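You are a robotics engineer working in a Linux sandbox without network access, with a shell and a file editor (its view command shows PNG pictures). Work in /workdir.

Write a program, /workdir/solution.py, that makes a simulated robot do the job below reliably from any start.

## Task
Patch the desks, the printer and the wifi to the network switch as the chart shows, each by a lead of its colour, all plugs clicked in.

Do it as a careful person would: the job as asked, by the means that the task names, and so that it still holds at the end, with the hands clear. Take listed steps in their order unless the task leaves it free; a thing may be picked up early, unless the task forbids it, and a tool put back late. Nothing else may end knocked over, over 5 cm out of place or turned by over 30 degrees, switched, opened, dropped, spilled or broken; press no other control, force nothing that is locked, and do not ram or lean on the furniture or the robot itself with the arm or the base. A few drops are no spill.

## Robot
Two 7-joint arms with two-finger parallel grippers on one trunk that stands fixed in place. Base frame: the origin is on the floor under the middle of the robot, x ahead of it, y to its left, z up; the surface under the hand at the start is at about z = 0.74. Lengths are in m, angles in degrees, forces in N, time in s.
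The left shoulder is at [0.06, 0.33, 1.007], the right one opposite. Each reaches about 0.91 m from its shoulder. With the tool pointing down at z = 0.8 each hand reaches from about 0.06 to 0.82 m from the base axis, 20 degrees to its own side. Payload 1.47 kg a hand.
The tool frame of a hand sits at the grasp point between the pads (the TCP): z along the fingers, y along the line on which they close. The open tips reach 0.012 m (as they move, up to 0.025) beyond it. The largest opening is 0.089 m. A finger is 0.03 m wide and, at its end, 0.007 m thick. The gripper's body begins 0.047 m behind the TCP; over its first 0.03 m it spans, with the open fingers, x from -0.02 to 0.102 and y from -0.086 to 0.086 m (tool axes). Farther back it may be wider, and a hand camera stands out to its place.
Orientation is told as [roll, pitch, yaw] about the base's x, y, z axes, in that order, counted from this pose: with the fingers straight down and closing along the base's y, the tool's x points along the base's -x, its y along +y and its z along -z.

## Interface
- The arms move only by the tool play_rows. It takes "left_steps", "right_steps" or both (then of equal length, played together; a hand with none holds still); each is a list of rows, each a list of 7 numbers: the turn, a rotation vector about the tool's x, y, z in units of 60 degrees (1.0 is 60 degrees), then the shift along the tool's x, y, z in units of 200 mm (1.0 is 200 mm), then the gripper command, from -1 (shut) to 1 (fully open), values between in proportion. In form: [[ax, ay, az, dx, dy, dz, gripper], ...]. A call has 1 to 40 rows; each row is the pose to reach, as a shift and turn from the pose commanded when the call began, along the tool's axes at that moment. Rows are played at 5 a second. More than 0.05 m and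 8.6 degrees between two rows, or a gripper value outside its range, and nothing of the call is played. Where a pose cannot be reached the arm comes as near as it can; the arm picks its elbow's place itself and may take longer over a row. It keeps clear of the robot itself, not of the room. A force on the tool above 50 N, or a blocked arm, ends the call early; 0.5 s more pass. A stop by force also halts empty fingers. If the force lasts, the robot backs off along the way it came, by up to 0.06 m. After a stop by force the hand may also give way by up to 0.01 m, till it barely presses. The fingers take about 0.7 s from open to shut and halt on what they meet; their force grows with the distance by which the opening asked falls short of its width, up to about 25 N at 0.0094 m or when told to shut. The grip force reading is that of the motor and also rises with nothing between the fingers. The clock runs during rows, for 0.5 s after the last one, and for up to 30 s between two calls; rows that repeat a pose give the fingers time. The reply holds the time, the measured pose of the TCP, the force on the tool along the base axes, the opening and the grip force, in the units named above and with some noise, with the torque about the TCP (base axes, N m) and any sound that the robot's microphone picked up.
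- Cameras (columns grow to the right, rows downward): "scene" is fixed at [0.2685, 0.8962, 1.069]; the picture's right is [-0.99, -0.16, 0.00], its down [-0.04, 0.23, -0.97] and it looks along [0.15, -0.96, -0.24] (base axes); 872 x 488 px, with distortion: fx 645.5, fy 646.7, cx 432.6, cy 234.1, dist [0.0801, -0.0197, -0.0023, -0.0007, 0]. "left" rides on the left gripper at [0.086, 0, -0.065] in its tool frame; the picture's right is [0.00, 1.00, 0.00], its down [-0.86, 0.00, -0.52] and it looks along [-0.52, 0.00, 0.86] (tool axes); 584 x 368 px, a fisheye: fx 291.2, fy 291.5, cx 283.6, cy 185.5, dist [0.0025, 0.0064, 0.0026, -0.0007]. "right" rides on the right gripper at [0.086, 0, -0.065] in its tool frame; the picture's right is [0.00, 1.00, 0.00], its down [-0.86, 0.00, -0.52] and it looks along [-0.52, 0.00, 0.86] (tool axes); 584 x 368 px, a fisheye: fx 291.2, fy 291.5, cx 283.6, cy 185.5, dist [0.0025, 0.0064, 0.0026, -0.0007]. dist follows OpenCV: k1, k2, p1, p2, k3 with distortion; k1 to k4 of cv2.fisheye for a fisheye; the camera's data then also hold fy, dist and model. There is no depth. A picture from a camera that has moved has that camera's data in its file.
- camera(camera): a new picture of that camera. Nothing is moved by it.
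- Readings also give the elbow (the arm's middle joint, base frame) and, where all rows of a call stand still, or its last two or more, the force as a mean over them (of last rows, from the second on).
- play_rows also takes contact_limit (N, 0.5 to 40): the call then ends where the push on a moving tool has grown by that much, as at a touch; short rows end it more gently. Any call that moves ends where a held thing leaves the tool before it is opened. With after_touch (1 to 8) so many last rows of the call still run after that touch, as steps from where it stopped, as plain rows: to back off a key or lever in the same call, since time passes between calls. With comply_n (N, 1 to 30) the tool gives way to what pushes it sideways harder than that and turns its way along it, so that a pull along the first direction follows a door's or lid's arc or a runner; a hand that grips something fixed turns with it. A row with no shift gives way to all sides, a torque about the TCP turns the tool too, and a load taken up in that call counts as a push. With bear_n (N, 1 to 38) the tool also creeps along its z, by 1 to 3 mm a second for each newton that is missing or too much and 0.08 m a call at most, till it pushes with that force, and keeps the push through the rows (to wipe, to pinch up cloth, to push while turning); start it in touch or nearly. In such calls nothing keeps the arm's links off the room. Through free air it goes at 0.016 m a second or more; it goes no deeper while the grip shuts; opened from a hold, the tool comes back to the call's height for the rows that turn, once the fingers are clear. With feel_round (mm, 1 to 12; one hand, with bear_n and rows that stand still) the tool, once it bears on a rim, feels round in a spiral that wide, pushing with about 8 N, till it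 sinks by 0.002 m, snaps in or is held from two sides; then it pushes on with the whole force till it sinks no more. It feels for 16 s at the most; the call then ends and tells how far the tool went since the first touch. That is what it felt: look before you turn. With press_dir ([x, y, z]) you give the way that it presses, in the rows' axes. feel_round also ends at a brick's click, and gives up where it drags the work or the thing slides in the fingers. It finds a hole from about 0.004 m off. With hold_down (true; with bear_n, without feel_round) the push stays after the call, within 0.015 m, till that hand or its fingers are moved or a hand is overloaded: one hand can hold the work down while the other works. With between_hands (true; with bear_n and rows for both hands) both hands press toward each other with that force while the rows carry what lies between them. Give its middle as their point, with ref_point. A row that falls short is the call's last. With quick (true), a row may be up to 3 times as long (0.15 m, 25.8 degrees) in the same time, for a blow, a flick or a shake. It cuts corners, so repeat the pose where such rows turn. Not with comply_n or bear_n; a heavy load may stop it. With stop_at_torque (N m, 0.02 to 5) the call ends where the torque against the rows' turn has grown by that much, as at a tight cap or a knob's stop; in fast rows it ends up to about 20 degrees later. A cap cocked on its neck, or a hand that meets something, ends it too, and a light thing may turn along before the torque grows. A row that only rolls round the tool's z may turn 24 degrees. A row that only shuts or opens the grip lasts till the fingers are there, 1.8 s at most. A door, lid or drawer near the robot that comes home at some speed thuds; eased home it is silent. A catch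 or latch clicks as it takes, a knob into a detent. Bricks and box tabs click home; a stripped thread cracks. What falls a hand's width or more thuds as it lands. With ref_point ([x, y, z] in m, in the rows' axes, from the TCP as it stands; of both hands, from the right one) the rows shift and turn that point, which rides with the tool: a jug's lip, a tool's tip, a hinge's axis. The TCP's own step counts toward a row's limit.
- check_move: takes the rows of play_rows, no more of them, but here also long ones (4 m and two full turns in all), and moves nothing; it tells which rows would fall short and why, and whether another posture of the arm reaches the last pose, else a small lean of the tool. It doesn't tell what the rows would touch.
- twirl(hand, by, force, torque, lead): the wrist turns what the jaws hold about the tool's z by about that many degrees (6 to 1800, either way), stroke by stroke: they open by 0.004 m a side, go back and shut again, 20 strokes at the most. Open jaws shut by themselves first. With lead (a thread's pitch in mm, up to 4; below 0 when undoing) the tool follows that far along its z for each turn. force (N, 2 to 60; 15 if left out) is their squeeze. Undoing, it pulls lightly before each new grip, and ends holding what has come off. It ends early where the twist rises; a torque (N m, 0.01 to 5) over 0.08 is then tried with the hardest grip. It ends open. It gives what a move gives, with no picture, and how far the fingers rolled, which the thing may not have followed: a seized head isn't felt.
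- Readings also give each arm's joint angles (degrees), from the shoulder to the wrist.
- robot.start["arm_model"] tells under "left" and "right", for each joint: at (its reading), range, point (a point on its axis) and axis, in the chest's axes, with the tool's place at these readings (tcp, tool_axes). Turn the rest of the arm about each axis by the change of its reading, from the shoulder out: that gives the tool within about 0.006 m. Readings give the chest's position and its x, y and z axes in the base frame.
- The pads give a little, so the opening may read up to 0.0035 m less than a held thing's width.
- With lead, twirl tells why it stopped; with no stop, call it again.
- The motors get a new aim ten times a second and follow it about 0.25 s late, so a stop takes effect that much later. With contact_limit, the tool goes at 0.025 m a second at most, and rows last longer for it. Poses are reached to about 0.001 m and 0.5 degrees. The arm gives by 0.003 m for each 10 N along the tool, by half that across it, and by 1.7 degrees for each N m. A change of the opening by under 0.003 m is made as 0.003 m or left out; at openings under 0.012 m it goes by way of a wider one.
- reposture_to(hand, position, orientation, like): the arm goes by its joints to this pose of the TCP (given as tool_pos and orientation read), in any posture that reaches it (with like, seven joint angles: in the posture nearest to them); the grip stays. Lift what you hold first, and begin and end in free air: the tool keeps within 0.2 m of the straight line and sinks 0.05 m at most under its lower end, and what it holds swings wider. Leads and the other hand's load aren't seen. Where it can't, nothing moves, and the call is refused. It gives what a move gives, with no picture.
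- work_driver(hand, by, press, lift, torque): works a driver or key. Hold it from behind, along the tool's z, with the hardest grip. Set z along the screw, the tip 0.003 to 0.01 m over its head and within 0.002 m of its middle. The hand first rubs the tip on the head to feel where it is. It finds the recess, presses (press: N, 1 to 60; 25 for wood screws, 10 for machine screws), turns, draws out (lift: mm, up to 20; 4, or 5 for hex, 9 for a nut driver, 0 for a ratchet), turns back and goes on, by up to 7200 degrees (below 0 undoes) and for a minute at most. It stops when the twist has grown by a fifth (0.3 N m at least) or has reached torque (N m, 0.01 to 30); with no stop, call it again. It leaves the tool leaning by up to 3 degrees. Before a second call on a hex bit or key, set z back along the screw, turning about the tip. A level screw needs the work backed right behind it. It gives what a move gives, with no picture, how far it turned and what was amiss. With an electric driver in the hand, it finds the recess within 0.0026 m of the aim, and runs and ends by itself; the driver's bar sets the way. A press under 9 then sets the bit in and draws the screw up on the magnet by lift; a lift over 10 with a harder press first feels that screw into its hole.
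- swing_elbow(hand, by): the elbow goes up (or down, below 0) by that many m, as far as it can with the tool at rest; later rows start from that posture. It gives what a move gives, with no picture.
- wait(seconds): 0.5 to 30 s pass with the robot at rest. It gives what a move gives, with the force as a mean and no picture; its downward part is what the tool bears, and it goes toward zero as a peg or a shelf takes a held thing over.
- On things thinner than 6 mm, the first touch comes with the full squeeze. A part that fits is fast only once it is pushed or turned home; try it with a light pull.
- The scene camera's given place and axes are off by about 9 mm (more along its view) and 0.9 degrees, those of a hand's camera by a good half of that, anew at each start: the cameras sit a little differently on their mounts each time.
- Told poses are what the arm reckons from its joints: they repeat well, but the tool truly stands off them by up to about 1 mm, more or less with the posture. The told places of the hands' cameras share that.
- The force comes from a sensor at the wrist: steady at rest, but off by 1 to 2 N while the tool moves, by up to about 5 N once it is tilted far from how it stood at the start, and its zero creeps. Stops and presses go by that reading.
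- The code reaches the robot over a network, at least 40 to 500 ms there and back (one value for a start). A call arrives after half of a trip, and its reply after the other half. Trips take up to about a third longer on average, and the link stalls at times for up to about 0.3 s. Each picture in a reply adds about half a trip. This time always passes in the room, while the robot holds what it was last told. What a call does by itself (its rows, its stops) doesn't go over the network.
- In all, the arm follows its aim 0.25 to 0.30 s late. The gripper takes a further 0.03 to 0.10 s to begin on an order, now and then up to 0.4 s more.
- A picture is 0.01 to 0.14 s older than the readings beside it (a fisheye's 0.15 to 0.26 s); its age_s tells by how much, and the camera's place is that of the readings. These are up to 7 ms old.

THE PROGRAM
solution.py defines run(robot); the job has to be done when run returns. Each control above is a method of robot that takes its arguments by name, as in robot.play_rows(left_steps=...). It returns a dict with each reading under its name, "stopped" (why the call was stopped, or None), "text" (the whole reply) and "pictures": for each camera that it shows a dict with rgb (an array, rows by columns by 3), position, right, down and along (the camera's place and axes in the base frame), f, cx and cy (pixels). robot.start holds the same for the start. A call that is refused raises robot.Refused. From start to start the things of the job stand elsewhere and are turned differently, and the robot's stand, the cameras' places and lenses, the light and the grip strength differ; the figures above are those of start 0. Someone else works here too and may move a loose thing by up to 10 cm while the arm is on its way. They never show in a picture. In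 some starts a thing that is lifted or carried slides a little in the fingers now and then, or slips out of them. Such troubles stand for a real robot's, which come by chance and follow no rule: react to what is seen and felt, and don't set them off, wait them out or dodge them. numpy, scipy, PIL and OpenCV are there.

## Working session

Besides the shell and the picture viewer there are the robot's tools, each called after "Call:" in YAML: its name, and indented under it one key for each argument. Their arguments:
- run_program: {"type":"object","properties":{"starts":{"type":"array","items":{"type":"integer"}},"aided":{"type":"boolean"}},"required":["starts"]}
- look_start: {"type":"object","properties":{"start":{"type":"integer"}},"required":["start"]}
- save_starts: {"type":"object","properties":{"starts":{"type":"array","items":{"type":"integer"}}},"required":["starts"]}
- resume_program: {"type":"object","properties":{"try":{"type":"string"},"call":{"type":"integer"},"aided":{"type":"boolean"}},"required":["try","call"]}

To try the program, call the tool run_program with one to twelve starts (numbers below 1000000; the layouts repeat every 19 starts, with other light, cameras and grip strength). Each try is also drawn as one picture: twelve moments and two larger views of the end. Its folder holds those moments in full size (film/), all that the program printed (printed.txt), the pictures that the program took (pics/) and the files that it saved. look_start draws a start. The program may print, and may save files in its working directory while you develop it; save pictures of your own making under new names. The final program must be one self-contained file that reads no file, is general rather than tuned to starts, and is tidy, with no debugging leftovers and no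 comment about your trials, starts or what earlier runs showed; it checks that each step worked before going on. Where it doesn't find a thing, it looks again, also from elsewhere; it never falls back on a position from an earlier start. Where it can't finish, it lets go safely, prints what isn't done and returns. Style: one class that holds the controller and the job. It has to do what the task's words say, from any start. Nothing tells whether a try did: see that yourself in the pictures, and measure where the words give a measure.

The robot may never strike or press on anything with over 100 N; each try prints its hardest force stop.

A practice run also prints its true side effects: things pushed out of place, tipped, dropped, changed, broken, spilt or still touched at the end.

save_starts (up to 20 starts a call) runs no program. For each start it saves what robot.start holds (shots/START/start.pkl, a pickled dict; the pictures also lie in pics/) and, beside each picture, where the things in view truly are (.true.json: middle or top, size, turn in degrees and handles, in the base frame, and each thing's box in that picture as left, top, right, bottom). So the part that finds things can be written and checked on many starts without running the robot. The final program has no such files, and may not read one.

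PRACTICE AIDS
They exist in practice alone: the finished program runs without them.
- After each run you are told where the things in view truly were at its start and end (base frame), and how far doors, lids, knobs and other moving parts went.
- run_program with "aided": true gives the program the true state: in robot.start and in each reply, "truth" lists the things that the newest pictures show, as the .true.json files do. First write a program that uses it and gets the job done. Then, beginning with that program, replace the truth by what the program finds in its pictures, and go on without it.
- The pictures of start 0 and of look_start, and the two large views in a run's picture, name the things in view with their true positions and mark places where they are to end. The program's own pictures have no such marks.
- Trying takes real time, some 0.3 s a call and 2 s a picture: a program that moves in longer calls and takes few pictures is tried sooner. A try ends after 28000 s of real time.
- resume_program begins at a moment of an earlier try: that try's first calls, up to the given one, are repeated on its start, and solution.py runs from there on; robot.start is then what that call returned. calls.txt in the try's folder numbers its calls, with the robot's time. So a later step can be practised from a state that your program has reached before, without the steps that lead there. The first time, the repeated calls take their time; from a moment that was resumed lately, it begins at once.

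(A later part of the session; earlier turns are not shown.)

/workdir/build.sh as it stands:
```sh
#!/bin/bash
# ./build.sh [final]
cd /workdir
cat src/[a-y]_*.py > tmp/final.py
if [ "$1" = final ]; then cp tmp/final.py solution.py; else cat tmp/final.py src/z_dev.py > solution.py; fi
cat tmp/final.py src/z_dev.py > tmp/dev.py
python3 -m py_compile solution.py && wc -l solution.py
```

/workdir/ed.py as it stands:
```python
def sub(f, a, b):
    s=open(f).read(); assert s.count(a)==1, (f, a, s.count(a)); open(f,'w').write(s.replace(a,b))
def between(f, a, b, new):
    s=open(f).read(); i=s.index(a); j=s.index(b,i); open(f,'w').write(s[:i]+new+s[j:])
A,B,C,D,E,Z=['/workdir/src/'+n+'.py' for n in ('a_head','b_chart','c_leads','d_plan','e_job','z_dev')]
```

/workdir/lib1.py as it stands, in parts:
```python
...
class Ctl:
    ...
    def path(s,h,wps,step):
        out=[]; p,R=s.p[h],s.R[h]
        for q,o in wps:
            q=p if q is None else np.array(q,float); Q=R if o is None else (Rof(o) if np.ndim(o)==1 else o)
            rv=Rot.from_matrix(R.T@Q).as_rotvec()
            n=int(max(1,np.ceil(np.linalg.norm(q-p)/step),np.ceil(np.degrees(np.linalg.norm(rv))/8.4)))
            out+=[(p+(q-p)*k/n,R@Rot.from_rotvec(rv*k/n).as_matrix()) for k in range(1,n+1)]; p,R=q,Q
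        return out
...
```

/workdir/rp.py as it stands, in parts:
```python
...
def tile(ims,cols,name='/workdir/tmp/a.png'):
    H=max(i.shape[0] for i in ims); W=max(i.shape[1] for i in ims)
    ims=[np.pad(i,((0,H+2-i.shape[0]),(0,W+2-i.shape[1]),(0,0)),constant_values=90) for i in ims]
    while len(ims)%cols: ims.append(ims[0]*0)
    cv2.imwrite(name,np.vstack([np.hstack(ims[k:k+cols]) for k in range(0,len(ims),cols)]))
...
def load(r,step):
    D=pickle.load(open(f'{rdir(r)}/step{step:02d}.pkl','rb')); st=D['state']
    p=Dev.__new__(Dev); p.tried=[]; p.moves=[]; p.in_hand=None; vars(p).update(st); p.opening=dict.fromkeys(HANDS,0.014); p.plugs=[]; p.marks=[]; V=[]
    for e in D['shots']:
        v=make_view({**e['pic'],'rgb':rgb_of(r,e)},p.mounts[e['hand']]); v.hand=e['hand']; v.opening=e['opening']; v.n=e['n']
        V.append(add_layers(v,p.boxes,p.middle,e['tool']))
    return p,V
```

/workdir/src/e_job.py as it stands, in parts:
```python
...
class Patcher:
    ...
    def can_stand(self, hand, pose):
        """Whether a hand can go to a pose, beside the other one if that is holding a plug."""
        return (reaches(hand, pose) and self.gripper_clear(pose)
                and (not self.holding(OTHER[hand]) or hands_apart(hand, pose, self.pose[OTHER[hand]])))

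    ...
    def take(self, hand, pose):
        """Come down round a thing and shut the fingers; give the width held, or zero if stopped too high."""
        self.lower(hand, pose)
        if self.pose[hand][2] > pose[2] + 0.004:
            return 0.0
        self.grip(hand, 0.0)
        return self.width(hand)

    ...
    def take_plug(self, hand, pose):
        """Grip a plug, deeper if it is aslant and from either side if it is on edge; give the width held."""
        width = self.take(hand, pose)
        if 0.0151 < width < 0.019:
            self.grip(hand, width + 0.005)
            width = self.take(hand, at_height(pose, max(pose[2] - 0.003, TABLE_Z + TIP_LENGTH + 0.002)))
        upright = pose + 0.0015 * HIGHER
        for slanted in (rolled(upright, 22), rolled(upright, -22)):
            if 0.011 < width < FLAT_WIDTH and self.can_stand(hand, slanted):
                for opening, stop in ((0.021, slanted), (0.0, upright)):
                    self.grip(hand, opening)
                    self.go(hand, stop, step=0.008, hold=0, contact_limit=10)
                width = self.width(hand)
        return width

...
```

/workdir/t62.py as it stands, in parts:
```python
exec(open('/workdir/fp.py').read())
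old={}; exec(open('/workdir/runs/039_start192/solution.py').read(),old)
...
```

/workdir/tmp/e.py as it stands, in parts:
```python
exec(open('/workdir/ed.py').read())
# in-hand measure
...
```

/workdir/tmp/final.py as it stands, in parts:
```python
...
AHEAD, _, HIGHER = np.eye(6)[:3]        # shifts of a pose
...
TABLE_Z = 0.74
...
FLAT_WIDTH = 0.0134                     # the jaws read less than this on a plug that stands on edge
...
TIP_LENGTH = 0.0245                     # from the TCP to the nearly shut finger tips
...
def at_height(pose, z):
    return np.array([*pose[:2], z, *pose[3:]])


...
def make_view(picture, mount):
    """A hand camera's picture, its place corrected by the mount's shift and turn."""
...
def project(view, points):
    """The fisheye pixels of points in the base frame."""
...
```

View /workdir/tmp/a.png

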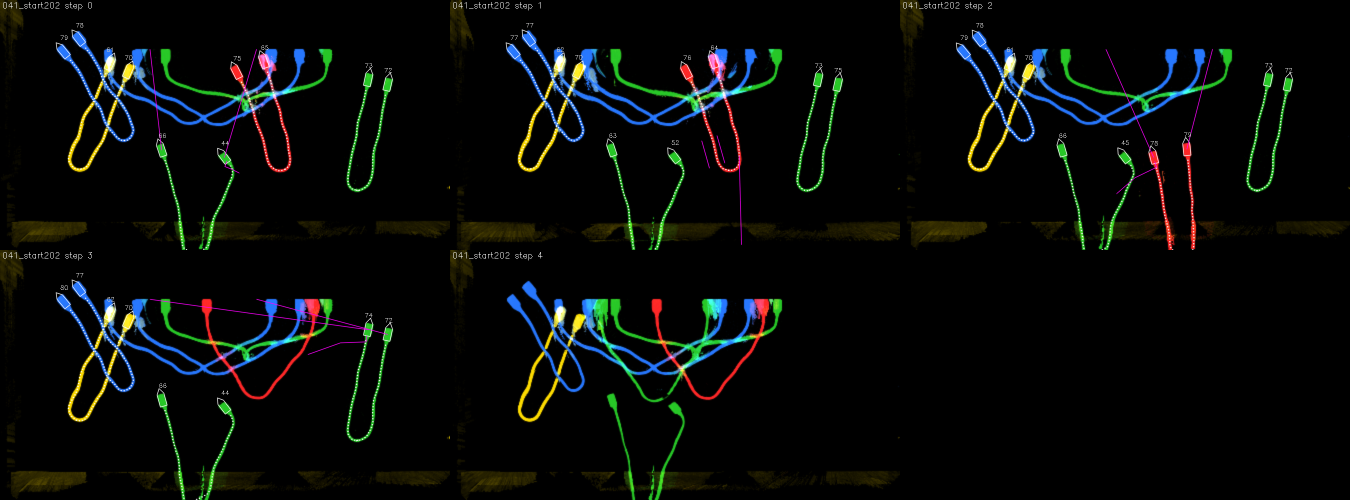

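```bash
cd /workdir && awk '/PATCH green/{c++} c==1' runs/041_start202/out.txt | head -32 | cut -c1-260; sed -n '/def lower/,/def let_go/p' src/e_job.py; ls runs/041_start202/pics | head -30
```

```text
  PATCH green {'panel': 3, 'switch': 1} {grasps=({hand=right flip=0 pose=[0.3252 0.0454 0.7719 0.0 0.0 36.5] opening=0.0280 back=0.0085 pitch=0 cost=0.0658}, {hand=left flip=0 pose=[0.3385 0.1732 0.7696 0.0 0.0 18.4] opening=0.0280 back=0.0085 pitch=0 cost=0.0
  > pick B {hand=right flip=0 pose=[0.3252 0.0454 0.7719 0.0 0.0 36.5] opening=0.0280 back=0.0085 pitch=0 cost=0.0658} {colour=1 pose=[0.3320 0.0504 0.7484 0.0 -13.8 36.5] score=0.4432}
      #18 t=891.3 l n=7 cl=None p=[0.36, 0.4199, 1.0607] o=[0.0, 0.0, 60.2] F=[0.3, 0.4, -0.6] w=0.0144 J=[-16, -32, -1, 131, 0, 81, -136] ez=1.28
      #18 t=891.3 r n=7 cl=None p=[0.3267, 0.044, 0.8998] o=[-0.2, -0.1, 36.3] F=[-0.1, -0.2, -0.7] w=0.0275 J=[26, 3, 28, 126, -2, 52, -160] ez=1.30
      #19 t=893.6 r n=4 cl=None p=[0.3249, 0.0465, 0.8453] o=[0.0, 0.2, 36.3] F=[-0.2, -0.4, -0.6] w=0.0275 J=[27, 9, 28, 128, -6, 44, -157] ez=1.29
      #21 t=895.3 r n=3 cl=None p=[0.3212, 0.0434, 0.8308] o=[0.3, -19.1, 38.1] F=[-0.1, -0.3, -0.5] w=0.0275 J=[29, 3, 25, 146, -26, 14, -140] ez=1.30
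  > take right [0.3213 0.0430 0.7698 0.0 -19.1 37.8] 
      #22 t=900.0 r n=18 cl=3 p=[0.3218, 0.0426, 0.7699] o=[0.1, -19.2, 37.5] F=[-0.3, -0.4, -0.3] w=0.0275 J=[38, 15, 11, 142, -56, 8, -114] ez=1.28 stopped in row 18 (right hand): the force on the tool changed by as much as was asked; the commanded pose now 
      #23 t=900.9 r n=1 cl=None p=[0.3217, 0.0427, 0.7711] o=[0.1, -19.2, 37.6] F=[-0.3, -0.3, -0.7] w=0.0275 J=[38, 15, 12, 142, -56, 8, -114] ez=1.28
      #24 t=902.2 r n=1 cl=None p=[0.3217, 0.0426, 0.771] o=[0.1, -19.2, 37.6] F=[-0.4, -0.2, -0.8] w=0.0184 J=[38, 15, 12, 142, -56, 8, -114] ez=1.28
  < take 0.0184
      #25 t=903.4 r n=1 cl=None p=[0.3217, 0.0426, 0.771] o=[0.1, -19.2, 37.6] F=[-0.4, -0.3, -0.8] w=0.0239 J=[38, 15, 12, 142, -56, 8, -114] ez=1.28
  > take right [0.3213 0.0430 0.7668 0.0 -19.1 37.8] 
      #26 t=905.1 r n=5 cl=3 p=[0.3205, 0.0431, 0.7699] o=[-0.1, -19.0, 37.9] F=[-0.3, -0.5, -0.2] w=0.0236 J=[38, 15, 12, 142, -56, 8, -114] ez=1.28 stopped in row 5 (right hand): the force on the tool changed by as much as was asked; the commanded pose now l
      #27 t=906.1 r n=1 cl=None p=[0.3206, 0.0433, 0.771] o=[-0.1, -19.1, 37.9] F=[-0.2, -0.4, -0.8] w=0.0239 J=[38, 15, 12, 142, -56, 8, -115] ez=1.28
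  < take 0.0000
      #28 t=907.2 r n=1 cl=None p=[0.3214, 0.0434, 0.771] o=[-0.1, -19.1, 37.9] F=[0.0, -0.2, -1.0] w=0.0281 J=[38, 15, 12, 142, -56, 8, -115] ez=1.28
      #29 t=911.3 r n=5 cl=4 p=[0.3207, 0.0439, 0.8551] o=[-0.2, -19.2, 38.0] F=[-0.3, -0.4, -0.5] w=0.0281 J=[29, -1, 27, 146, -18, 18, -147] ez=1.30
  < pick False
  > lay_aside B () 
      #30 t=912.4 l n=1 cl=None p=[0.36, 0.4199, 1.0607] o=[0.0, 0.0, 60.2] F=[0.3, 0.5, -0.3] w=0.0203 J=[-16, -32, -1, 131, 0, 81, -136] ez=1.28
      #31 t=913.4 l n=1 cl=4 p=[0.36, 0.4199, 1.0607] o=[0.0, 0.0, 60.2] F=[0.2, 0.4, -0.3] w=0.0203 J=[-16, -32, -1, 131, 0, 81, -136] ez=1.28
      #32 t=914.3 l n=1 cl=None p=[0.36, 0.4199, 1.0607] o=[0.0, 0.0, 60.2] F=[0.2, 0.3, -0.1] w=0.0203 J=[-16, -32, -1, 131, 0, 81, -136] ez=1.28
      #33 t=915.4 l n=2 cl=None p=[0.36, 0.4198, 1.0594] o=[0.0, 0.0, 60.2] F=[0.3, 0.4, -0.1] w=0.0203 J=[-16, -32, -1, 131, 0, 81, -136] ez=1.28
      #34 t=916.5 r n=1 cl=None p=[0.3209, 0.0436, 0.8549] o=[-0.2, -19.1, 37.9] F=[-0.2, -0.4, -0.9] w=0.0209 J=[29, -1, 27, 146, -18, 18, -146] ez=1.30
      #35 t=917.5 r n=1 cl=4 p=[0.3209, 0.0436, 0.8549] o=[-0.2, -19.1, 37.9] F=[-0.2, -0.4, -0.8] w=0.0209 J=[29, -1, 27, 146, -18, 18, -146] ez=1.30
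      #36 t=918.6 r n=2 cl=None p=[0.321, 0.0427, 0.9002] o=[-0.2, -19.2, 37.9] F=[-0.1, -0.5, -0.5] w=0.0209 J=[31, -8, 26, 144, -6, 26, -156] ez=1.30
      #37 t=922.1 r n=14 cl=None p=[0.3601, -0.4196, 1.0599] o=[-0.3, 0.2, -60.2] F=[0.1, -0.4, -0.8] w=0.0209 J=[-4, -33, -9, 131, -5, 82, -131] ez=1.28
  < lay_aside None
== step 1 call 37 t=922.1 real=116 cpu=15 seated=6
      #38 t=923.4 l n=1 cl=None p=[0.36, 0.4198, 1.0594] o=[0.0, 0.0, 60.2] F=[-0.1, 0.3, -0.2] w=0.0137 J=[-16, -32, -1, 131, 0, 81, -136] ez=1.28
      #38 t=923.4 r n=1 cl=None p=[0.3601, -0.4191, 1.0598] o=[-0.3, 0.1, -60.1] F=[-0.2, -0.5, -0.8] w=0.014 J=[-4, -33, -9, 131, -5, 82, -131] ez=1.28
    def lower(self, hand, pose):
        """Go gently down to a pose, or till something is touched and then a little back."""
        route = [at_height(pose, min(pose[2] + above, self.pose[hand][2])) for above in (0.008, 0.0055, 0.0035, 0.0017)]
        if not self.go(hand, *route, pose, step=0.004, hold=0, contact_limit=3):
            self.go(hand, self.pose[hand] + 0.0008 * HIGHER, hold=0)

    def park(self):
        """Take both hands aside and raise the elbows, which creep outward as the arms work."""
        self.move({hand: [at_height(self.pose[hand], max(self.pose[hand][2], TRAVEL_Z))] for hand in HANDS}, hold=0)
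        if not any(self.travel({hand: parking(hand) for hand in HANDS}) for _ in range(3)):
            return
        for hand in HANDS:
            if np.abs(np.array(self.reply[f"{hand}_joint angles"])[[2, 4]]).max() > 15:
                pose = [*map(float, parking(hand))]
                with contextlib.suppress(self.robot.Refused):
                    self.reply = self.robot.reposture_to(
                        hand=hand, position=pose[:3], orientation=pose[3:], like=ELBOW_UP)
                self.pose[hand] = self.measured(hand)

    def in_rack(self, pose):
        """Whether the gripper or the right wrist's housing would touch the file rack at a pose."""
        points = np.vstack([gripper_at(pose), wrist_at("right", pose) - [0, 0.08, 0.013]]) - self.middle
        return np.all((points > RACK[0]) & (points < RACK[1]), axis=1).any()

    def gripper_clear(self, pose, margin=0.003):
        """Whether the gripper keeps off the boxes and the file rack at a pose."""
        points = gripper_at(pose)
        return not (self.in_rack(pose) or any(inside_box(box, points, margin).any() for box in self.boxes.values()))

    def can_stand(self, hand, pose):
        """Whether a hand can go to a pose, beside the other one if that is holding a plug."""
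        return (reaches(hand, pose) and self.gripper_clear(pose)
                and (not self.holding(OTHER[hand]) or hands_apart(hand, pose, self.pose[OTHER[hand]])))

    # ------------------------------------------------------------ looking

    def look(self, hand):
        view = make_view(self.robot.camera(camera=hand)["pictures"][hand], self.mounts[hand])
        view.hand, view.opening = hand, self.width(hand)
        return view

    def look_at_leads(self, hand):
        return add_layers(self.look(hand), self.boxes, self.middle, self.measured(hand))

    def find_boxes(self):
        """Find the panel and the switch, calibrate the cameras on them and note their labels."""
        for back, aside in ((0, 0), (0.06, 0.08), (0.06, -0.08), (0.12, 0)):
            routes = {hand: [[0.42 - back, 0.04 + aside + SIDE[hand] * 0.16, 0.96, 0, -30, 0]] for hand in HANDS}
            self.move(routes, hold=2)
            views = [self.look(hand) for hand in HANDS]
            matches, boxes = zip(*[find_box(view, BOX_OF[view.hand]) for view in views])
            if matches[0] < 0.7 or matches[1] < 0.4 or boxes[0][1] - boxes[1][1] < 0.9 * BOX_SIZE[1]:
                continue
            boxes = dict(zip(HANDS, boxes))
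            for distance, pitch, yaw in ((0.20, -30, 0), (0.19, -25, 22), (0.19, -25, -15), (0.19, -5, 0)):
                sight = tool_axes(0, pitch - 20, yaw)[:, 2]
                routes = {hand: [camera_pose(boxes[hand][:3] - distance * sight, pitch, yaw)] for hand in HANDS}
                self.move(routes, hold=2)
                views += [self.look(hand) for hand in HANDS]
                if len(views) == 4:
                    boxes = {view.hand: find_box(view, BOX_OF[view.hand])[1] for view in views[2:]}
            boxes, mounts, agreed = calibrate(views, {BOX_OF[hand]: boxes[hand] for hand in HANDS}, self.mounts)
            if min(agreed.values()) >= 2 * PORTS:
                self.boxes, self.mounts = boxes, mounts
                self.middle = (boxes["panel"][:3] + boxes["switch"][:3]) / 2 - PORT_HEIGHT * UP
                for hand, kind in BOX_OF.items():
                    close = [remount(view, mounts[hand]) for view in views[2:] if view.hand == hand]
                    self.labels[kind] = port_labels(close, boxes[kind], kind)
                return True
        return False

    def find_jobs(self):
        """Read the chart behind the boxes until two pictures agree."""
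        readings = []
        stands = ((0, 0.35, -54), (0.03, 0.34, -58), (-0.03, 0.37, -50))
        for hand, (aside, height, pitch) in itertools.product(HANDS, stands):
            self.travel({OTHER[hand]: parking(OTHER[hand])})
            self.travel({hand: np.array([*(self.middle + [-0.10, SIDE[hand] * aside, height]), 0, pitch, 0])}, hold=2)
            jobs = read_chart(self.look(hand), self.middle, self.labels)
            if jobs and jobs in readings:
                self.jobs = jobs
                break
            readings.append(jobs)
        return bool(self.jobs)

    def map_from(self, views):
        arcs = [self.arc(job) for job in self.jobs if len(job.seated) == 2]
        return map_bench(views, self.middle, arcs)

    def survey(self, attempt):
        """Map the leads from ten places over the bench, which shift from one attempt to the next."""
        shift = 0.02 * min(attempt, 1) * direction(135 * attempt) - [0.01, 0.01, 0] * np.sign([attempt] * 3)
        self.opening = dict.fromkeys(HANDS, LOOK_OPENING)
        self.park()
        views = []
        for x, y, pitch in SURVEY:
            poses = {}
            for hand in HANDS:
                for nearer in np.arange(0, 0.3, 0.01):
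                    centre = self.middle + (shift + [x - nearer, y + nearer / 4, 0.29]) * [1, SIDE[hand], 1]
                    bearing = SIDE[hand] * heading_of(centre + [0.08, 0, 0] - SHOULDERS[hand])
                    poses[hand] = camera_pose(centre, pitch, SIDE[hand] * max(bearing + 12, 0))
                    if stretch(hand, poses[hand]) < REACH:
                        break
            self.travel(poses, hold=2)
            views += [self.look_at_leads(hand) for hand in HANDS]
        return self.map_from(views)

    def look_round(self, hand, pose):
        """Map the surroundings of a grasp with one hand's camera."""
        centre = np.array([*pose[:2], TABLE_Z + 0.23]) - 0.04 * direction(pose[5])
        poses = [camera_pose(centre + 0.085 * direction(pose[5] + side), 0, pose[5]) for side in range(0, 360, 60)]
        poses = [at_height(pose, TRAVEL_Z), *filter(functools.partial(self.can_stand, hand), poses)]
        views = []
        for k in np.unique(np.linspace(0, len(poses) - 1, 4).round().astype(int)):
            self.travel({hand: poses[k]}, hold=2)
            views.append(self.look_at_leads(hand))
        return self.map_from(views)

    def port(self, job, kind):
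        return port_place(self.boxes[kind], job.ports[kind])

    def arc(self, job):
        return arc_outline([self.port(job, kind) for kind in self.boxes])

    def seated_pose(self, job, kind):
        heading = self.boxes[kind][3]
        return np.array([*(self.port(job, kind) - (NOSE_TIP - SEATED_DEPTH) * direction(heading)), 0, 0, heading])

    def seated_poses(self, colour):
        return [self.seated_pose(job, kind) for job in self.jobs if job.colour == colour for kind in job.seated]

    def check_seated(self, bench):
        """Reopen the ports that are seen to have lost their plugs."""
        for job in self.jobs:
            for kind in list(job.seated):
                body = self.seated_pose(job, kind)[:3] + lattice([-0.008, -0.004, 0.0], [-0.003, 0.003], [0.0])
                sights = [colours_at(view, body) for view in bench.views if len(steep_part(view, body))]
                shown = [colours.sum(-1).mean() for colours, seen in sights if seen.all()]
                if len(shown) >= 2 and np.median(shown) < 0.25:
                    job.seated.remove(kind)

    def find_leads(self, bench):
        """The leads that are still to be patched; one that is seated at one end has its job."""
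        leads = []
        for colour in range(len(COLOURS)):
            jobs = [job for job in self.jobs if job.colour == colour and len(job.seated) < 2]
            if not jobs:
                continue
            count = sum(2 - len(job.seated) for job in jobs)
            plugs = find_plugs(bench, colour, count, self.seated_poses(colour))
            anchors = [SimpleNamespace(colour=colour, pose=self.seated_pose(job, *job.seated), job=job)
                       for job in jobs if job.seated]
            complete = sum(plug.score > 0.45 for plug in plugs) == count
            found = []
            for plug, other, sure in pair_plugs(bench, anchors + plugs, complete):
                lead = make_lead(plug, other, sure)
                if hasattr(plug, "job"):
                    lead.job = plug.job
                    lead.plugs = {hand: other for hand in HANDS if BOX_OF[hand] not in plug.job.seated}
                if not hasattr(other, "job"):
                    found.append(lead)
            while (len(found) < len(jobs) and not anchors
                   and (ends := find_half(bench, plugs, found) or find_stray(bench, colour, found))):
                found.append(make_lead(*ends, False))
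            leads += found
        return leads

    # ------------------------------------------------------------ planning

    def ill_luck(self, pose):
        return 0.6 * sum(np.linalg.norm(pose[:2] - place) < 0.012 for place in self.tried)

    def stances(self, hand, place, heading, tilt=0):
        """The half turns and poses with which a hand can close on a thing lying along a heading."""
        for flip in (0, SIDE[hand] * 180):
            pose = np.array([*place, 0, tilt if flip else -tilt, wrap(heading) + flip])
            if self.can_stand(hand, pose):
                yield flip, pose

    def plan_grasp(self, bench, hand, plug, job, daring=1):
        """A hand's best grasp on a plug, or none if the fingers have no room."""
        tilt = 0 if stretch(hand, self.seated_pose(job, BOX_OF[hand]) + GRIP_HEIGHT * HIGHER) < REACH else FAR_TILT
        grasps = []
        for back, back_cost in ((0.0085, 0), (0.0045, 0.15), (0.0125, 0.1)):
            place = plug.pose[:3] - back * direction(plug.pose[5]) + GRIP_HEIGHT * UP
            for (flip, pose), (opening, opening_cost) in itertools.product(
                    self.stances(hand, place, plug.pose[5], tilt), ((0.028, 0), (0.023, 0.1), (0.019, 0.3))):
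                risk = clutter(bench, pose, opening, BODY[1]) / 150 + self.ill_luck(pose)
                if risk < daring:
                    grasps.append(SimpleNamespace(
                        hand=hand, plug=plug, flip=flip, pose=pose, opening=opening, back=back, pitch=tilt,
                        cost=risk + back_cost + opening_cost + 0.4 * bool(flip)))
        return min(grasps, key=lambda grasp: grasp.cost, default=None)

    def plan_swing(self, first, second, bend):
        """The route that takes the first plug up and aside, its hand leaning out of the second one's way if it can."""
        hand, side = first.hand, SIDE[first.hand]
        route = [at_height(first.pose, SWING_Z) + [*(0.012 * direction(heading_of(bend - first.pose[:2]))), 0, 0, 0]]
        coming = 0.8 * at_height(second.pose, TRAVEL_Z) + 0.2 * parking(second.hand)
        for angle in range(0, 91, 5):
            route.append(turned(route[0], bend, side * angle) - [0, 0, 0, 0, 0, 0.5 * side * angle])
            if route[-1][0] < self.middle[0] - TABLE_DEPTH + 0.01 or not self.can_stand(hand, route[-1]):
                return None
            for lean in (LEAN, LEAN / 2, 0):
                end = leaning(route[-1], first, lean)
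                if (np.linalg.norm(end[:2] - second.pose[:2]) > SPREAD + 0.002 * (LEAN - lean)
                        and self.can_stand(hand, end)
                        and all(hands_apart(second.hand, pose, end, 0.035) for pose in (second.pose, coming))):
                    return [route[0], route[len(route) // 2], end]
        return None

    def plan_pickup(self, bench, lead):
        """A grasp on each loose plug, and the first plug's swing."""
        job = self.job_for(lead)
        if lead.job:
            grasp = self.plan_grasp(bench, *next(iter(lead.plugs.items())), job)
            return grasp and SimpleNamespace(grasps=[grasp], swing=[], cost=grasp.cost)
        if not lead.sure or min(plan_at(bench, bench.off_arcs, plug.pose) for plug in lead.plugs.values()) < 0.01:
            return None
        plans = []
        for hand, plug in lead.plugs.items():
            other = lead.plugs[OTHER[hand]]
            first = self.plan_grasp(bench, hand, plug, job)
            second = first and self.plan_grasp(without(bench, [plug]), OTHER[hand], other, job)
            swing = second and self.plan_swing(first, second, lead.bend)
            if swing:
                cost = (first.cost + second.cost + 2 * np.linalg.norm((swing[-1] - swing[0])[:2])
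                        + 2 * underneath(crossings(bench, plug, other, -8)))
                plans.append(SimpleNamespace(grasps=[first, second], swing=swing, cost=cost))
        return min(plans, key=lambda plan: plan.cost, default=None)

    def holds_at(self, bench, place, heading, opening, core, index, cost):
        """Either hand's holds on a thing as wide as this core; among the patched leads they cost more."""
        for hand in HANDS:
            for flip, pose in self.stances(hand, place, heading):
                risk = (clutter(bench, pose, opening, core) / 120 + self.ill_luck(pose)
                        + 60 * max(0.025 - plan_at(bench, bench.off_arcs, pose), 0))
                yield SimpleNamespace(hand=hand, pose=pose, opening=opening, core=core, index=index,
                                      cost=cost + risk + 0.3 * bool(flip) - 0.5 * SIDE[hand] * pose[1])

    def cord_holds(self, bench, colour, cord, indices):
        """The holds on a cord at those of these points where it is seen on the table."""
        heights = cord_heights(bench, colour, cord)
        for k in indices:
            if np.isnan(heights[k]) or cord[k, 0] < bench.edge:
                continue
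            heading = heading_of(cord[k - 2] - cord[k + 2])
            bend = abs(wrap(heading_of(cord[k - 3] - cord[k]) - heading_of(cord[k] - cord[k + 3])))
            height = max(heights[k] - 0.005, TABLE_Z - 0.001) + TIP_LENGTH
            for opening, aside in ((0.02, 0), (0.014, 0), (0.014, 0.0025), (0.014, -0.0025)):
                place = [*cord[k], height] + aside * direction(heading + 90)
                cost = bend / 60 + 30 * (0.01 - opening / 2 + abs(aside))
                yield from self.holds_at(bench, place, heading, opening, 0.008, k, cost)

    def plug_holds(self, bench, plug):
        """The holds on the body of a plug that is well seen."""
        for ahead in (0, 0.008, 0.016, -0.008, -0.016) if plug.score > 0.45 else ():
            place = plug.pose[:3] + ahead * direction(plug.pose[5]) + GRIP_HEIGHT * UP
            yield from self.holds_at(bench, place, plug.pose[5], 0.022, 0.016, -1, 0.9 + 15 * abs(ahead))

    def top_holds(self, bench, lead, part):
        """The holds with the shut finger tips on top of a plug that lies on the table, a little off the other plug."""
        pose = lead.plugs[part].pose
        if lead.plugs[part].score > 0.45 and pose[2] < TABLE_Z + 0.0085:
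            place = pose[:3] + 0.001 * direction(pose[5] + SIDE[part] * 90) + (BODY[2] / 2 + TIP_LENGTH) * UP
            yield from self.holds_at(without(bench, lead.plugs.values()), place, pose[5], 0.0, 0.0, -1, 2.2)

    def awkwardness(self, plugs, bend):
        """How ill plugs at these poses would lie for the two hands, with some allowance for their lying otherwise."""
        cost, detour, grasps = 0.0, 2.5, []
        for hand, plug in plugs.items():
            place, side = np.array([*plug[:2], TABLE_Z + BODY[2] / 2 + GRIP_HEIGHT]), SIDE[hand]
            away = np.linalg.norm(plug[:2] - self.middle[:2] - [-0.22, side * 0.12])
            askew = abs(wrap(plug[5] - side * 30))
            detour += 8 * max(away - 0.1, 0) + max(askew - 30, 0) / 35
            stance = next(self.stances(hand, place, plug[5]), None)
            if stance:
                flip, pose = stance
                grasps.append(SimpleNamespace(hand=hand, flip=flip, pose=pose))
                cost += 0.4 * bool(flip) + 0.8 * (not reaches(hand, pose + [0.015, -side * 0.02, 0, 0, 0, -side * 15]))
            else:
                cost += 1.5 + 3 * away
        orders = sum(bool(self.plan_swing(*order, bend)) for order in (grasps, grasps[::-1])) if len(grasps) == 2 else 0
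        return cost + [detour, 0.3, 0][orders]

    def leg_holds(self, bench, lead, part):
        """The holds by which a plug can be swung: on its leg alone, the upper one of crossed legs.

        The leg may run among the patched cords only if the bend lies there.
        """
        plug, other = lead.plugs[part], lead.plugs[OTHER[part]]
        covered = plan_at(bench, bench.off_arcs, np.vstack([plug.pose[:2], plug.cord])) == 0
        trapped = covered[-4:].any()
        pinned = 2 * underneath(crossings(bench, plug, other, -8)) + 8 * covered[:1 if trapped else None].any()
        for hold in [*self.plug_holds(bench, plug), *self.top_holds(bench, lead, part),
                     *self.cord_holds(bench, lead.colour, plug.cord, range(3, 20, 2))]:
            doubled = (hold.index > 0 and hold.pose[2] < TABLE_Z + TIP_LENGTH + 0.008
                       and np.linalg.norm(other.cord - hold.pose[:2], axis=1).min() < 0.006)
            hold.cost += np.interp(hold.index, [1, 13, 19], [0.1, 1.3, 3]) + 3 * doubled + pinned
            if trapped or not covered[hold.index + 1:].any():
                yield hold

    def best_holds(self, bench, lead, part):
        """The best hold of each kind by a lead's bend, or at one of its plugs."""
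        if part == "bend":
            holds = list(self.cord_holds(bench, lead.colour, lead.cord, range(21, len(lead.cord) - 21, 2)))
            for hold in holds:
                hold.index -= len(lead.cord) // 2
                hold.cost += 0.05 * abs(hold.index)
        else:
            holds = list(self.leg_holds(bench, lead, part))
        holds.sort(key=lambda hold: -hold.cost)
        return [*{(hold.hand, hold.pose[5] // 60, hold.core): hold for hold in holds}.values()]

    def barred(self, bench, lead, hand):
        """Whether a hand can reach its plug of a lead but finds no room for its fingers."""
        plug = lead.plugs[hand]
        return (any(self.stances(hand, plug.pose[:3] + GRIP_HEIGHT * UP, plug.pose[5]))
                and not self.plan_grasp(without(bench, [lead.plugs[OTHER[hand]]]), hand, plug, self.job_for(lead)))

    def plan_move(self, bench, lead, others):
        """How to move a lead that cannot be picked up: draw it into the open, or swing a plug to its hand."""
        room = room_plan(without(bench, lead.plugs.values()), others)
        holds = {part: self.best_holds(bench, lead, part) for part in ("bend", *HANDS)}
        moves = [*draws(lead), *(move for hand in HANDS if holds[hand] for move in swings(lead, hand))]
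        barred = [hand for hand in HANDS if self.barred(bench, lead, hand)]
        for move in moves:
            move.undone = lead.woven and lead.woven - weave_after(lead, move)
            move.cost += move_cost(bench, room, lead, move) - 2.5 * move.undone - 10 * (move.undone > 0)
            left_barred = sum(np.linalg.norm((move.plugs[hand] - lead.plugs[hand].pose)[:2]) < 0.02 for hand in barred)
            move.cost += 4 * (0 < left_barred == len(barred)) + 2.5 * self.moves.count((lead.colour, move.part))
        best = SimpleNamespace(cost=50, route=None)
        pairs = [(move, hold) for move in moves for hold in holds[move.part]
                 if hold.core or can_slide(bench, room, lead, move)]
        for move, hold in sorted(pairs, key=lambda pair: pair[0].cost + pair[1].cost):
            if move.cost + hold.cost > best.cost:
                break
            route = [turned(hold.pose, lead.bend, part * move.turn) + [*(part * move.shift), move.lift, 0, 0, 0]
                     for part in (0, 0.5, 1)]
            if all(self.can_stand(hold.hand, pose) for pose in [*route, at_height(route[-1], TABLE_Z + TIP_LENGTH)]):
                cost = move.cost + hold.cost
                if move.undone <= 0:
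                    cost += self.awkwardness(move.plugs, lead.bend + move.shift)
                if cost < best.cost:
                    best = SimpleNamespace(cost=cost, hold=hold, route=route, move=move, colour=lead.colour)
        return best if best.route else None

    def job_for(self, lead):
        """A lead's own job, or else the widest open one of its colour, whose cord will cover least."""
        jobs = [job for job in self.jobs if job.colour == lead.colour and not job.seated]
        return lead.job or max(jobs, key=lambda job: np.ptp(self.arc(job)[:, 1]), default=None)

    def rank(self, bench, leads):
        """Order the leads from the top down; first the one in hand, then those that patched cords would trap."""
        off_zone = distances(bench, zone_plan(bench, [self.arc(job) for job in self.jobs]))
        under = np.zeros((len(leads), len(leads)))
        for k, lead in enumerate(leads):
            met = [crossings(bench, lead, other) if other is not lead else [] for other in leads]
            weaves = [weave(crossed) if self.patience > 0 else 0 for crossed in met]
            lead.crossed, lead.woven = [pair for pair in zip(leads, met) if pair[1]], sum(weaves)
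            depths = [underneath(essential(crossed)) + 0.3 * underneath(crossed) for crossed in met]
            under[k] = np.where(weaves, 0, depths)
        beneath = np.clip(2 * (under - under.T) - 0.5, 0, 1)
        urgencies = np.zeros(len(leads))
        for k, lead in enumerate(leads):
            exposed = min(plan_at(bench, off_zone, plug.pose) for plug in lead.plugs.values()) < 0.02
            trapped = plan_at(bench, off_zone, lead.bend) < 0.02
            span = np.ptp(self.arc(self.job_for(lead))[:, 1])
            urgencies[k] = max(6 * trapped, exposed * (1.75 + 5 * span), 3 * (lead.bend[0] < bench.edge - 0.04))
        for k, lead in enumerate(leads):
            lead.pickup = self.plan_pickup(bench, lead)
            in_hand = self.in_hand is not None and np.linalg.norm(lead.cord - self.in_hand, axis=1).min() < 0.025
            lead.cost = ((lead.pickup.cost if lead.pickup else 0) - 50 * bool(lead.job) - 4 * in_hand
                         + 10 * beneath[k].sum() + 6 * bool(lead.woven)
                         - urgencies[k] - (beneath[:, k] * urgencies).max()
                         + 0.7 * sum(np.linalg.norm(lead.cord - place, axis=1).min() < 0.012 for place in self.tried))
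        return sorted(leads, key=lambda lead: lead.cost)

    # ------------------------------------------------------------ handling

    def approach(self, hand, pose, opening):
        """Bring a hand over a pose while the other one, if empty, keeps aside."""
        self.opening[hand] = opening
        poses = {other: parking(other) for other in HANDS if not self.holding(other)}
        above = at_height(pose, max(pose[2] + 0.07, TABLE_Z + 0.105))
        if not (self.travel({**poses, hand: at_height(pose, TRAVEL_Z)}, hold=0) and self.go(hand, above, hold=2)):
            return False
        miss = self.pose[hand] - above
        return np.linalg.norm(miss[:3]) < 0.006 and np.linalg.norm(miss[3:]) < 3

    def take(self, hand, pose):
        """Come down round a thing and shut the fingers; give the width held, or zero if stopped too high."""
        self.lower(hand, pose)
        if self.pose[hand][2] > pose[2] + 0.004:
            return 0.0
        self.grip(hand, 0.0)
        return self.width(hand)

    def let_go(self, hand, opening):
544_left.json
544_left.png
545_right.json
545_right.png
547_left.json
547_left.png
548_right.json
548_right.png
550_left.json
550_left.png
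551_right.json
551_right.png
553_left.json
553_left.png
554_right.json
554_right.png
556_left.json
556_left.png
557_right.json
557_right.png
561_right.json
561_right.png
582_left.json
582_left.png
583_right.json
583_right.png
585_left.json
585_left.png
586_right.json
586_right.png
```

```bash
cd /workdir && cat fp.py | head -60; cat > t63.py <<'EOF'
exec(open('/workdir/fp.py').read())
import json
P=np.array([0.333,0.053,0.754])
ims=[]
for f in sorted(glob.glob('runs/041_start202/pics/5[4-6]*.png')):
    j=json.load(open(f[:-4]+'.json')); rgb=cv2.imread(f)[...,::-1]
    j['rgb']=rgb
    try:
        v=make_view(j,np.zeros(6))
    except Exception as e:
        print(e, j.keys()); break
    u=project(v,P[None])[0]
    if not (30<u[0]<554 and 30<u[1]<338): continue
    d=np.linalg.norm(v.centre-P); r=int(291*0.04/d)
    c=cv2.getRectSubPix(np.ascontiguousarray(rgb[...,::-1]),(2*r,2*r),(float(u[0]),float(u[1])))
    im=cv2.resize(c,(360,360),interpolation=cv2.INTER_CUBIC); cv2.putText(im,os.path.basename(f)[:-4]+' '+str(np.round(v.centre-P,2)),(2,16),0,0.45,(0,0,255),1); ims.append(im)
tile(ims,4)
EOF
python3 t63.py
```

```text
exec(open('/workdir/rp.py').read())
CAM = np.array([[0, 1, 0], [-0.856, 0, -0.517], [-0.517, 0, 0.856]]).T
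def allpics(r):
    fs = [f for f in glob.glob(f'{rdir(r)}/pics/*.png') if not os.path.basename(f).startswith('000')]
    return sorted([(int(os.path.basename(f).split('_')[0]), os.path.basename(f).split('_')[1][:-4], f) for f in fs])
def tool_of(v):
    A = v.told_axes @ CAM.T
    return np.array([*(v.told_centre - A @ CAMERA_IN_TOOL), *Rotation.from_matrix(A @ np.diag([-1., 1, -1])).as_euler('xyz', degrees=True)])
def setup(r):
    P = allpics(r); it = iter(P)
    p = Dev.__new__(Dev); p.tried = []; p.moves = []; p.in_hand = None; p.opening = dict.fromkeys(HANDS, 0.014); p.plugs = []; p.marks = []
    p.mounts = {h: np.zeros(6) for h in HANDS}; p.labels = {}; p.jobs = []; p.middle = None
    def look(hand):
        n, h, f = next(it); assert h == hand
        v = make_view(rdpic(f), p.mounts[h]); v.hand = h; v.opening = 0.014; return v
    p.look = look; p.move = p.travel = lambda *a, **k: True
    Patcher.find_boxes(p); Patcher.find_jobs(p); del p.look, p.move, p.travel
    S = []; k = 11
    while k + 10 <= len(P):
        g = P[k:k + 10]
        if all(g[i][1] == 'left' and g[i + 1][1] == 'right' and g[i + 1][0] == g[i][0] + 1 for i in range(0, 10, 2)): S.append(g); k += 10
        else: k += 1
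    return p, S
def views_of(p, g):
    V = []
    for n, h, f in g:
        v = make_view(rdpic(f), p.mounts[h]); v.hand = h; v.opening = 0.014; V.append(add_layers(v, p.boxes, p.middle, tool_of(v)))
    return V
def seat(p, b):
    for j in p.jobs: j.seated = {'panel', 'switch'}
    p.check_seated(b)
```

View /workdir/tmp/a.png

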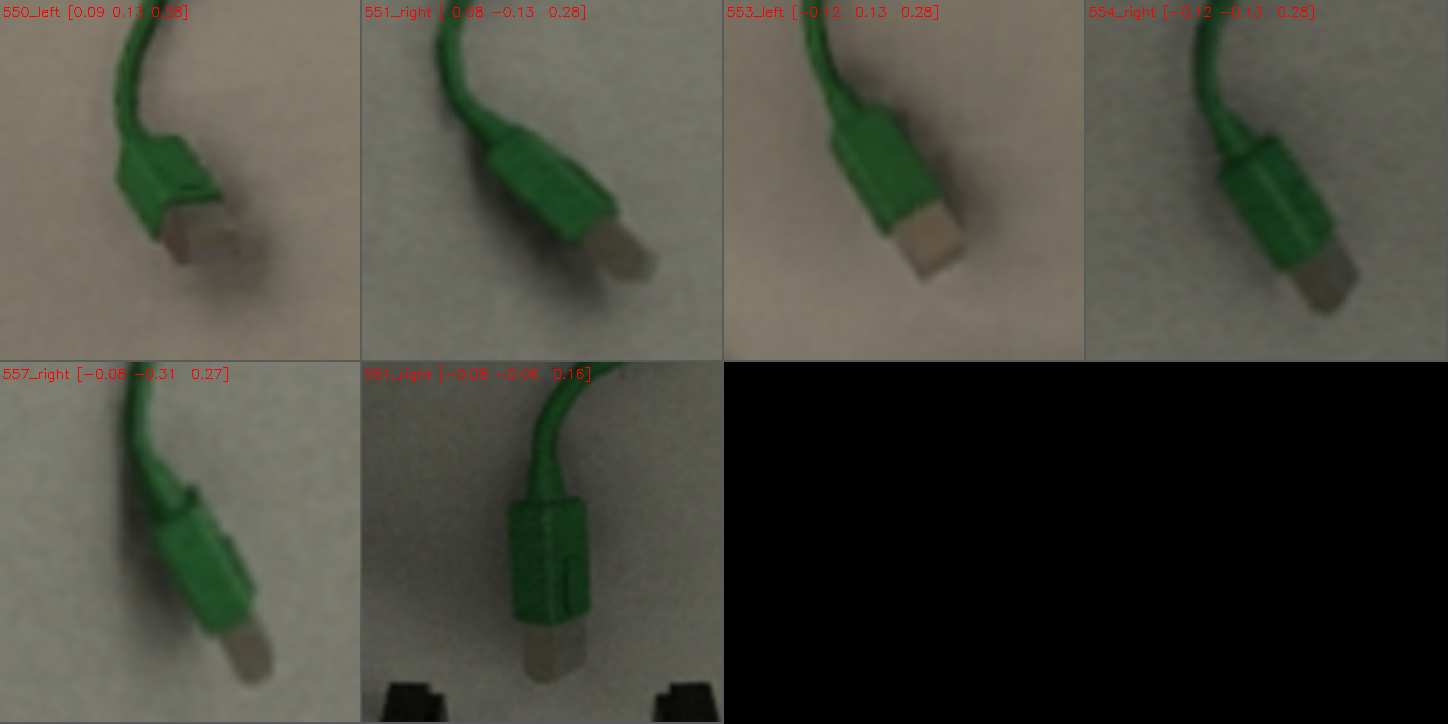

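```bash
cd /workdir && python3 - <<'EOF'
exec(open('/workdir/ed.py').read())
sub(E, '''        """Grip a plug, deeper if it is aslant and from either side if it is on edge; give the width held."""''',
       '''        """Grip a plug, deeper if it is aslant and from either side if it is not yet flat; give the width held."""''')
sub(E, '''            width = self.take(hand, at_height(pose, max(pose[2] - 0.003, TABLE_Z + TIP_LENGTH + 0.002)))
        upright = pose + 0.0015 * HIGHER
''', '''            width = self.take(hand, at_height(pose, max(self.pose[hand][2] - 0.003, TABLE_Z + TIP_LENGTH + 0.002)))
        upright = at_height(pose, max(pose[2], self.pose[hand][2]) + 0.0015)
''')
sub(E, '''            if 0.011 < width < FLAT_WIDTH and self.can_stand(hand, slanted):''',
       '''            if (0.011 < width < FLAT_WIDTH or 0.0165 < width < 0.019) and self.can_stand(hand, slanted):''')
EOF
./build.sh && echo "/workdir/tmp/res_039_202_6 1" > resume.txt
```

```text
2039 solution.py
```

Call:
resume_program:
  try: "039_start202"
  call: 487

```text
start 202: the program ran to its end; ended at 949 s after 63 calls; force stops 0; side effects: net green lead5 is still touched; picture: runs/042_start202/film.png
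truly, at the start (base frame, m): blue patch lead middle [0.334, 0.085, 0.743]; blue plug middle [0.457, 0.114, 0.746], turned -85.0 degrees; blue plug middle [0.46, 0.075, 0.746], turned -86.0 degrees; blue patch lead middle [0.366, -0.17, 0.744]; blue plug middle [0.49, -0.145, 0.746], turned -84.0 degrees; blue plug middle [0.493, -0.183, 0.746], turned -89.0 degrees; blue patch lead middle [0.454, 0.291, 0.746]; blue plug middle [0.546, 0.374, 0.746], turned -50.0 degrees; blue plug middle [0.571, 0.343, 0.746], turned -50.0 degrees; green patch lead middle [0.346, -0.072, 0.746]; green plug middle [0.466, -0.044, 0.75], turned 108.0 degrees; green plug middle [0.471, -0.073, 0.746], turned 88.0 degrees; green patch lead middle [0.337, 0.173, 0.743]; green plug middle [0.463, 0.194, 0.746], turned -89.0 degrees; green plug middle [0.463, 0.154, 0.746], turned -90.0 degrees; green patch lead middle [0.362, -0.231, 0.743]
truly, at the end (base frame, m): blue patch lead middle [0.448, 0.063, 0.767]; blue plug middle [0.537, 0.227, 0.78], turned -88.0 degrees; blue plug middle [0.538, -0.098, 0.78], turned -92.0 degrees; blue patch lead middle [0.451, 0.119, 0.76]; blue plug middle [0.538, 0.283, 0.78], turned -88.0 degrees; blue plug middle [0.538, -0.042, 0.78], turned -92.0 degrees; blue patch lead middle [0.454, 0.291, 0.746]; blue plug middle [0.546, 0.374, 0.746], turned -50.0 degrees; blue plug middle [0.571, 0.343, 0.746], turned -50.0 degrees; green patch lead middle [0.467, 0.009, 0.773]; green plug middle [0.538, 0.171, 0.78], turned 92.0 degrees; green plug middle [0.537, -0.154, 0.78], turned 87.0 degrees; green patch lead middle [0.227, 0.102, 0.746]; green plug middle [0.349, 0.176, 0.746], turned -73.0 degrees; green plug middle [0.337, 0.053, 0.755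], turned -73.0 degrees; green patch lead middle [0.362, -0.231, 0.743]
END steps=1 seated=6 t=948.3 real=173 cpu=15
```

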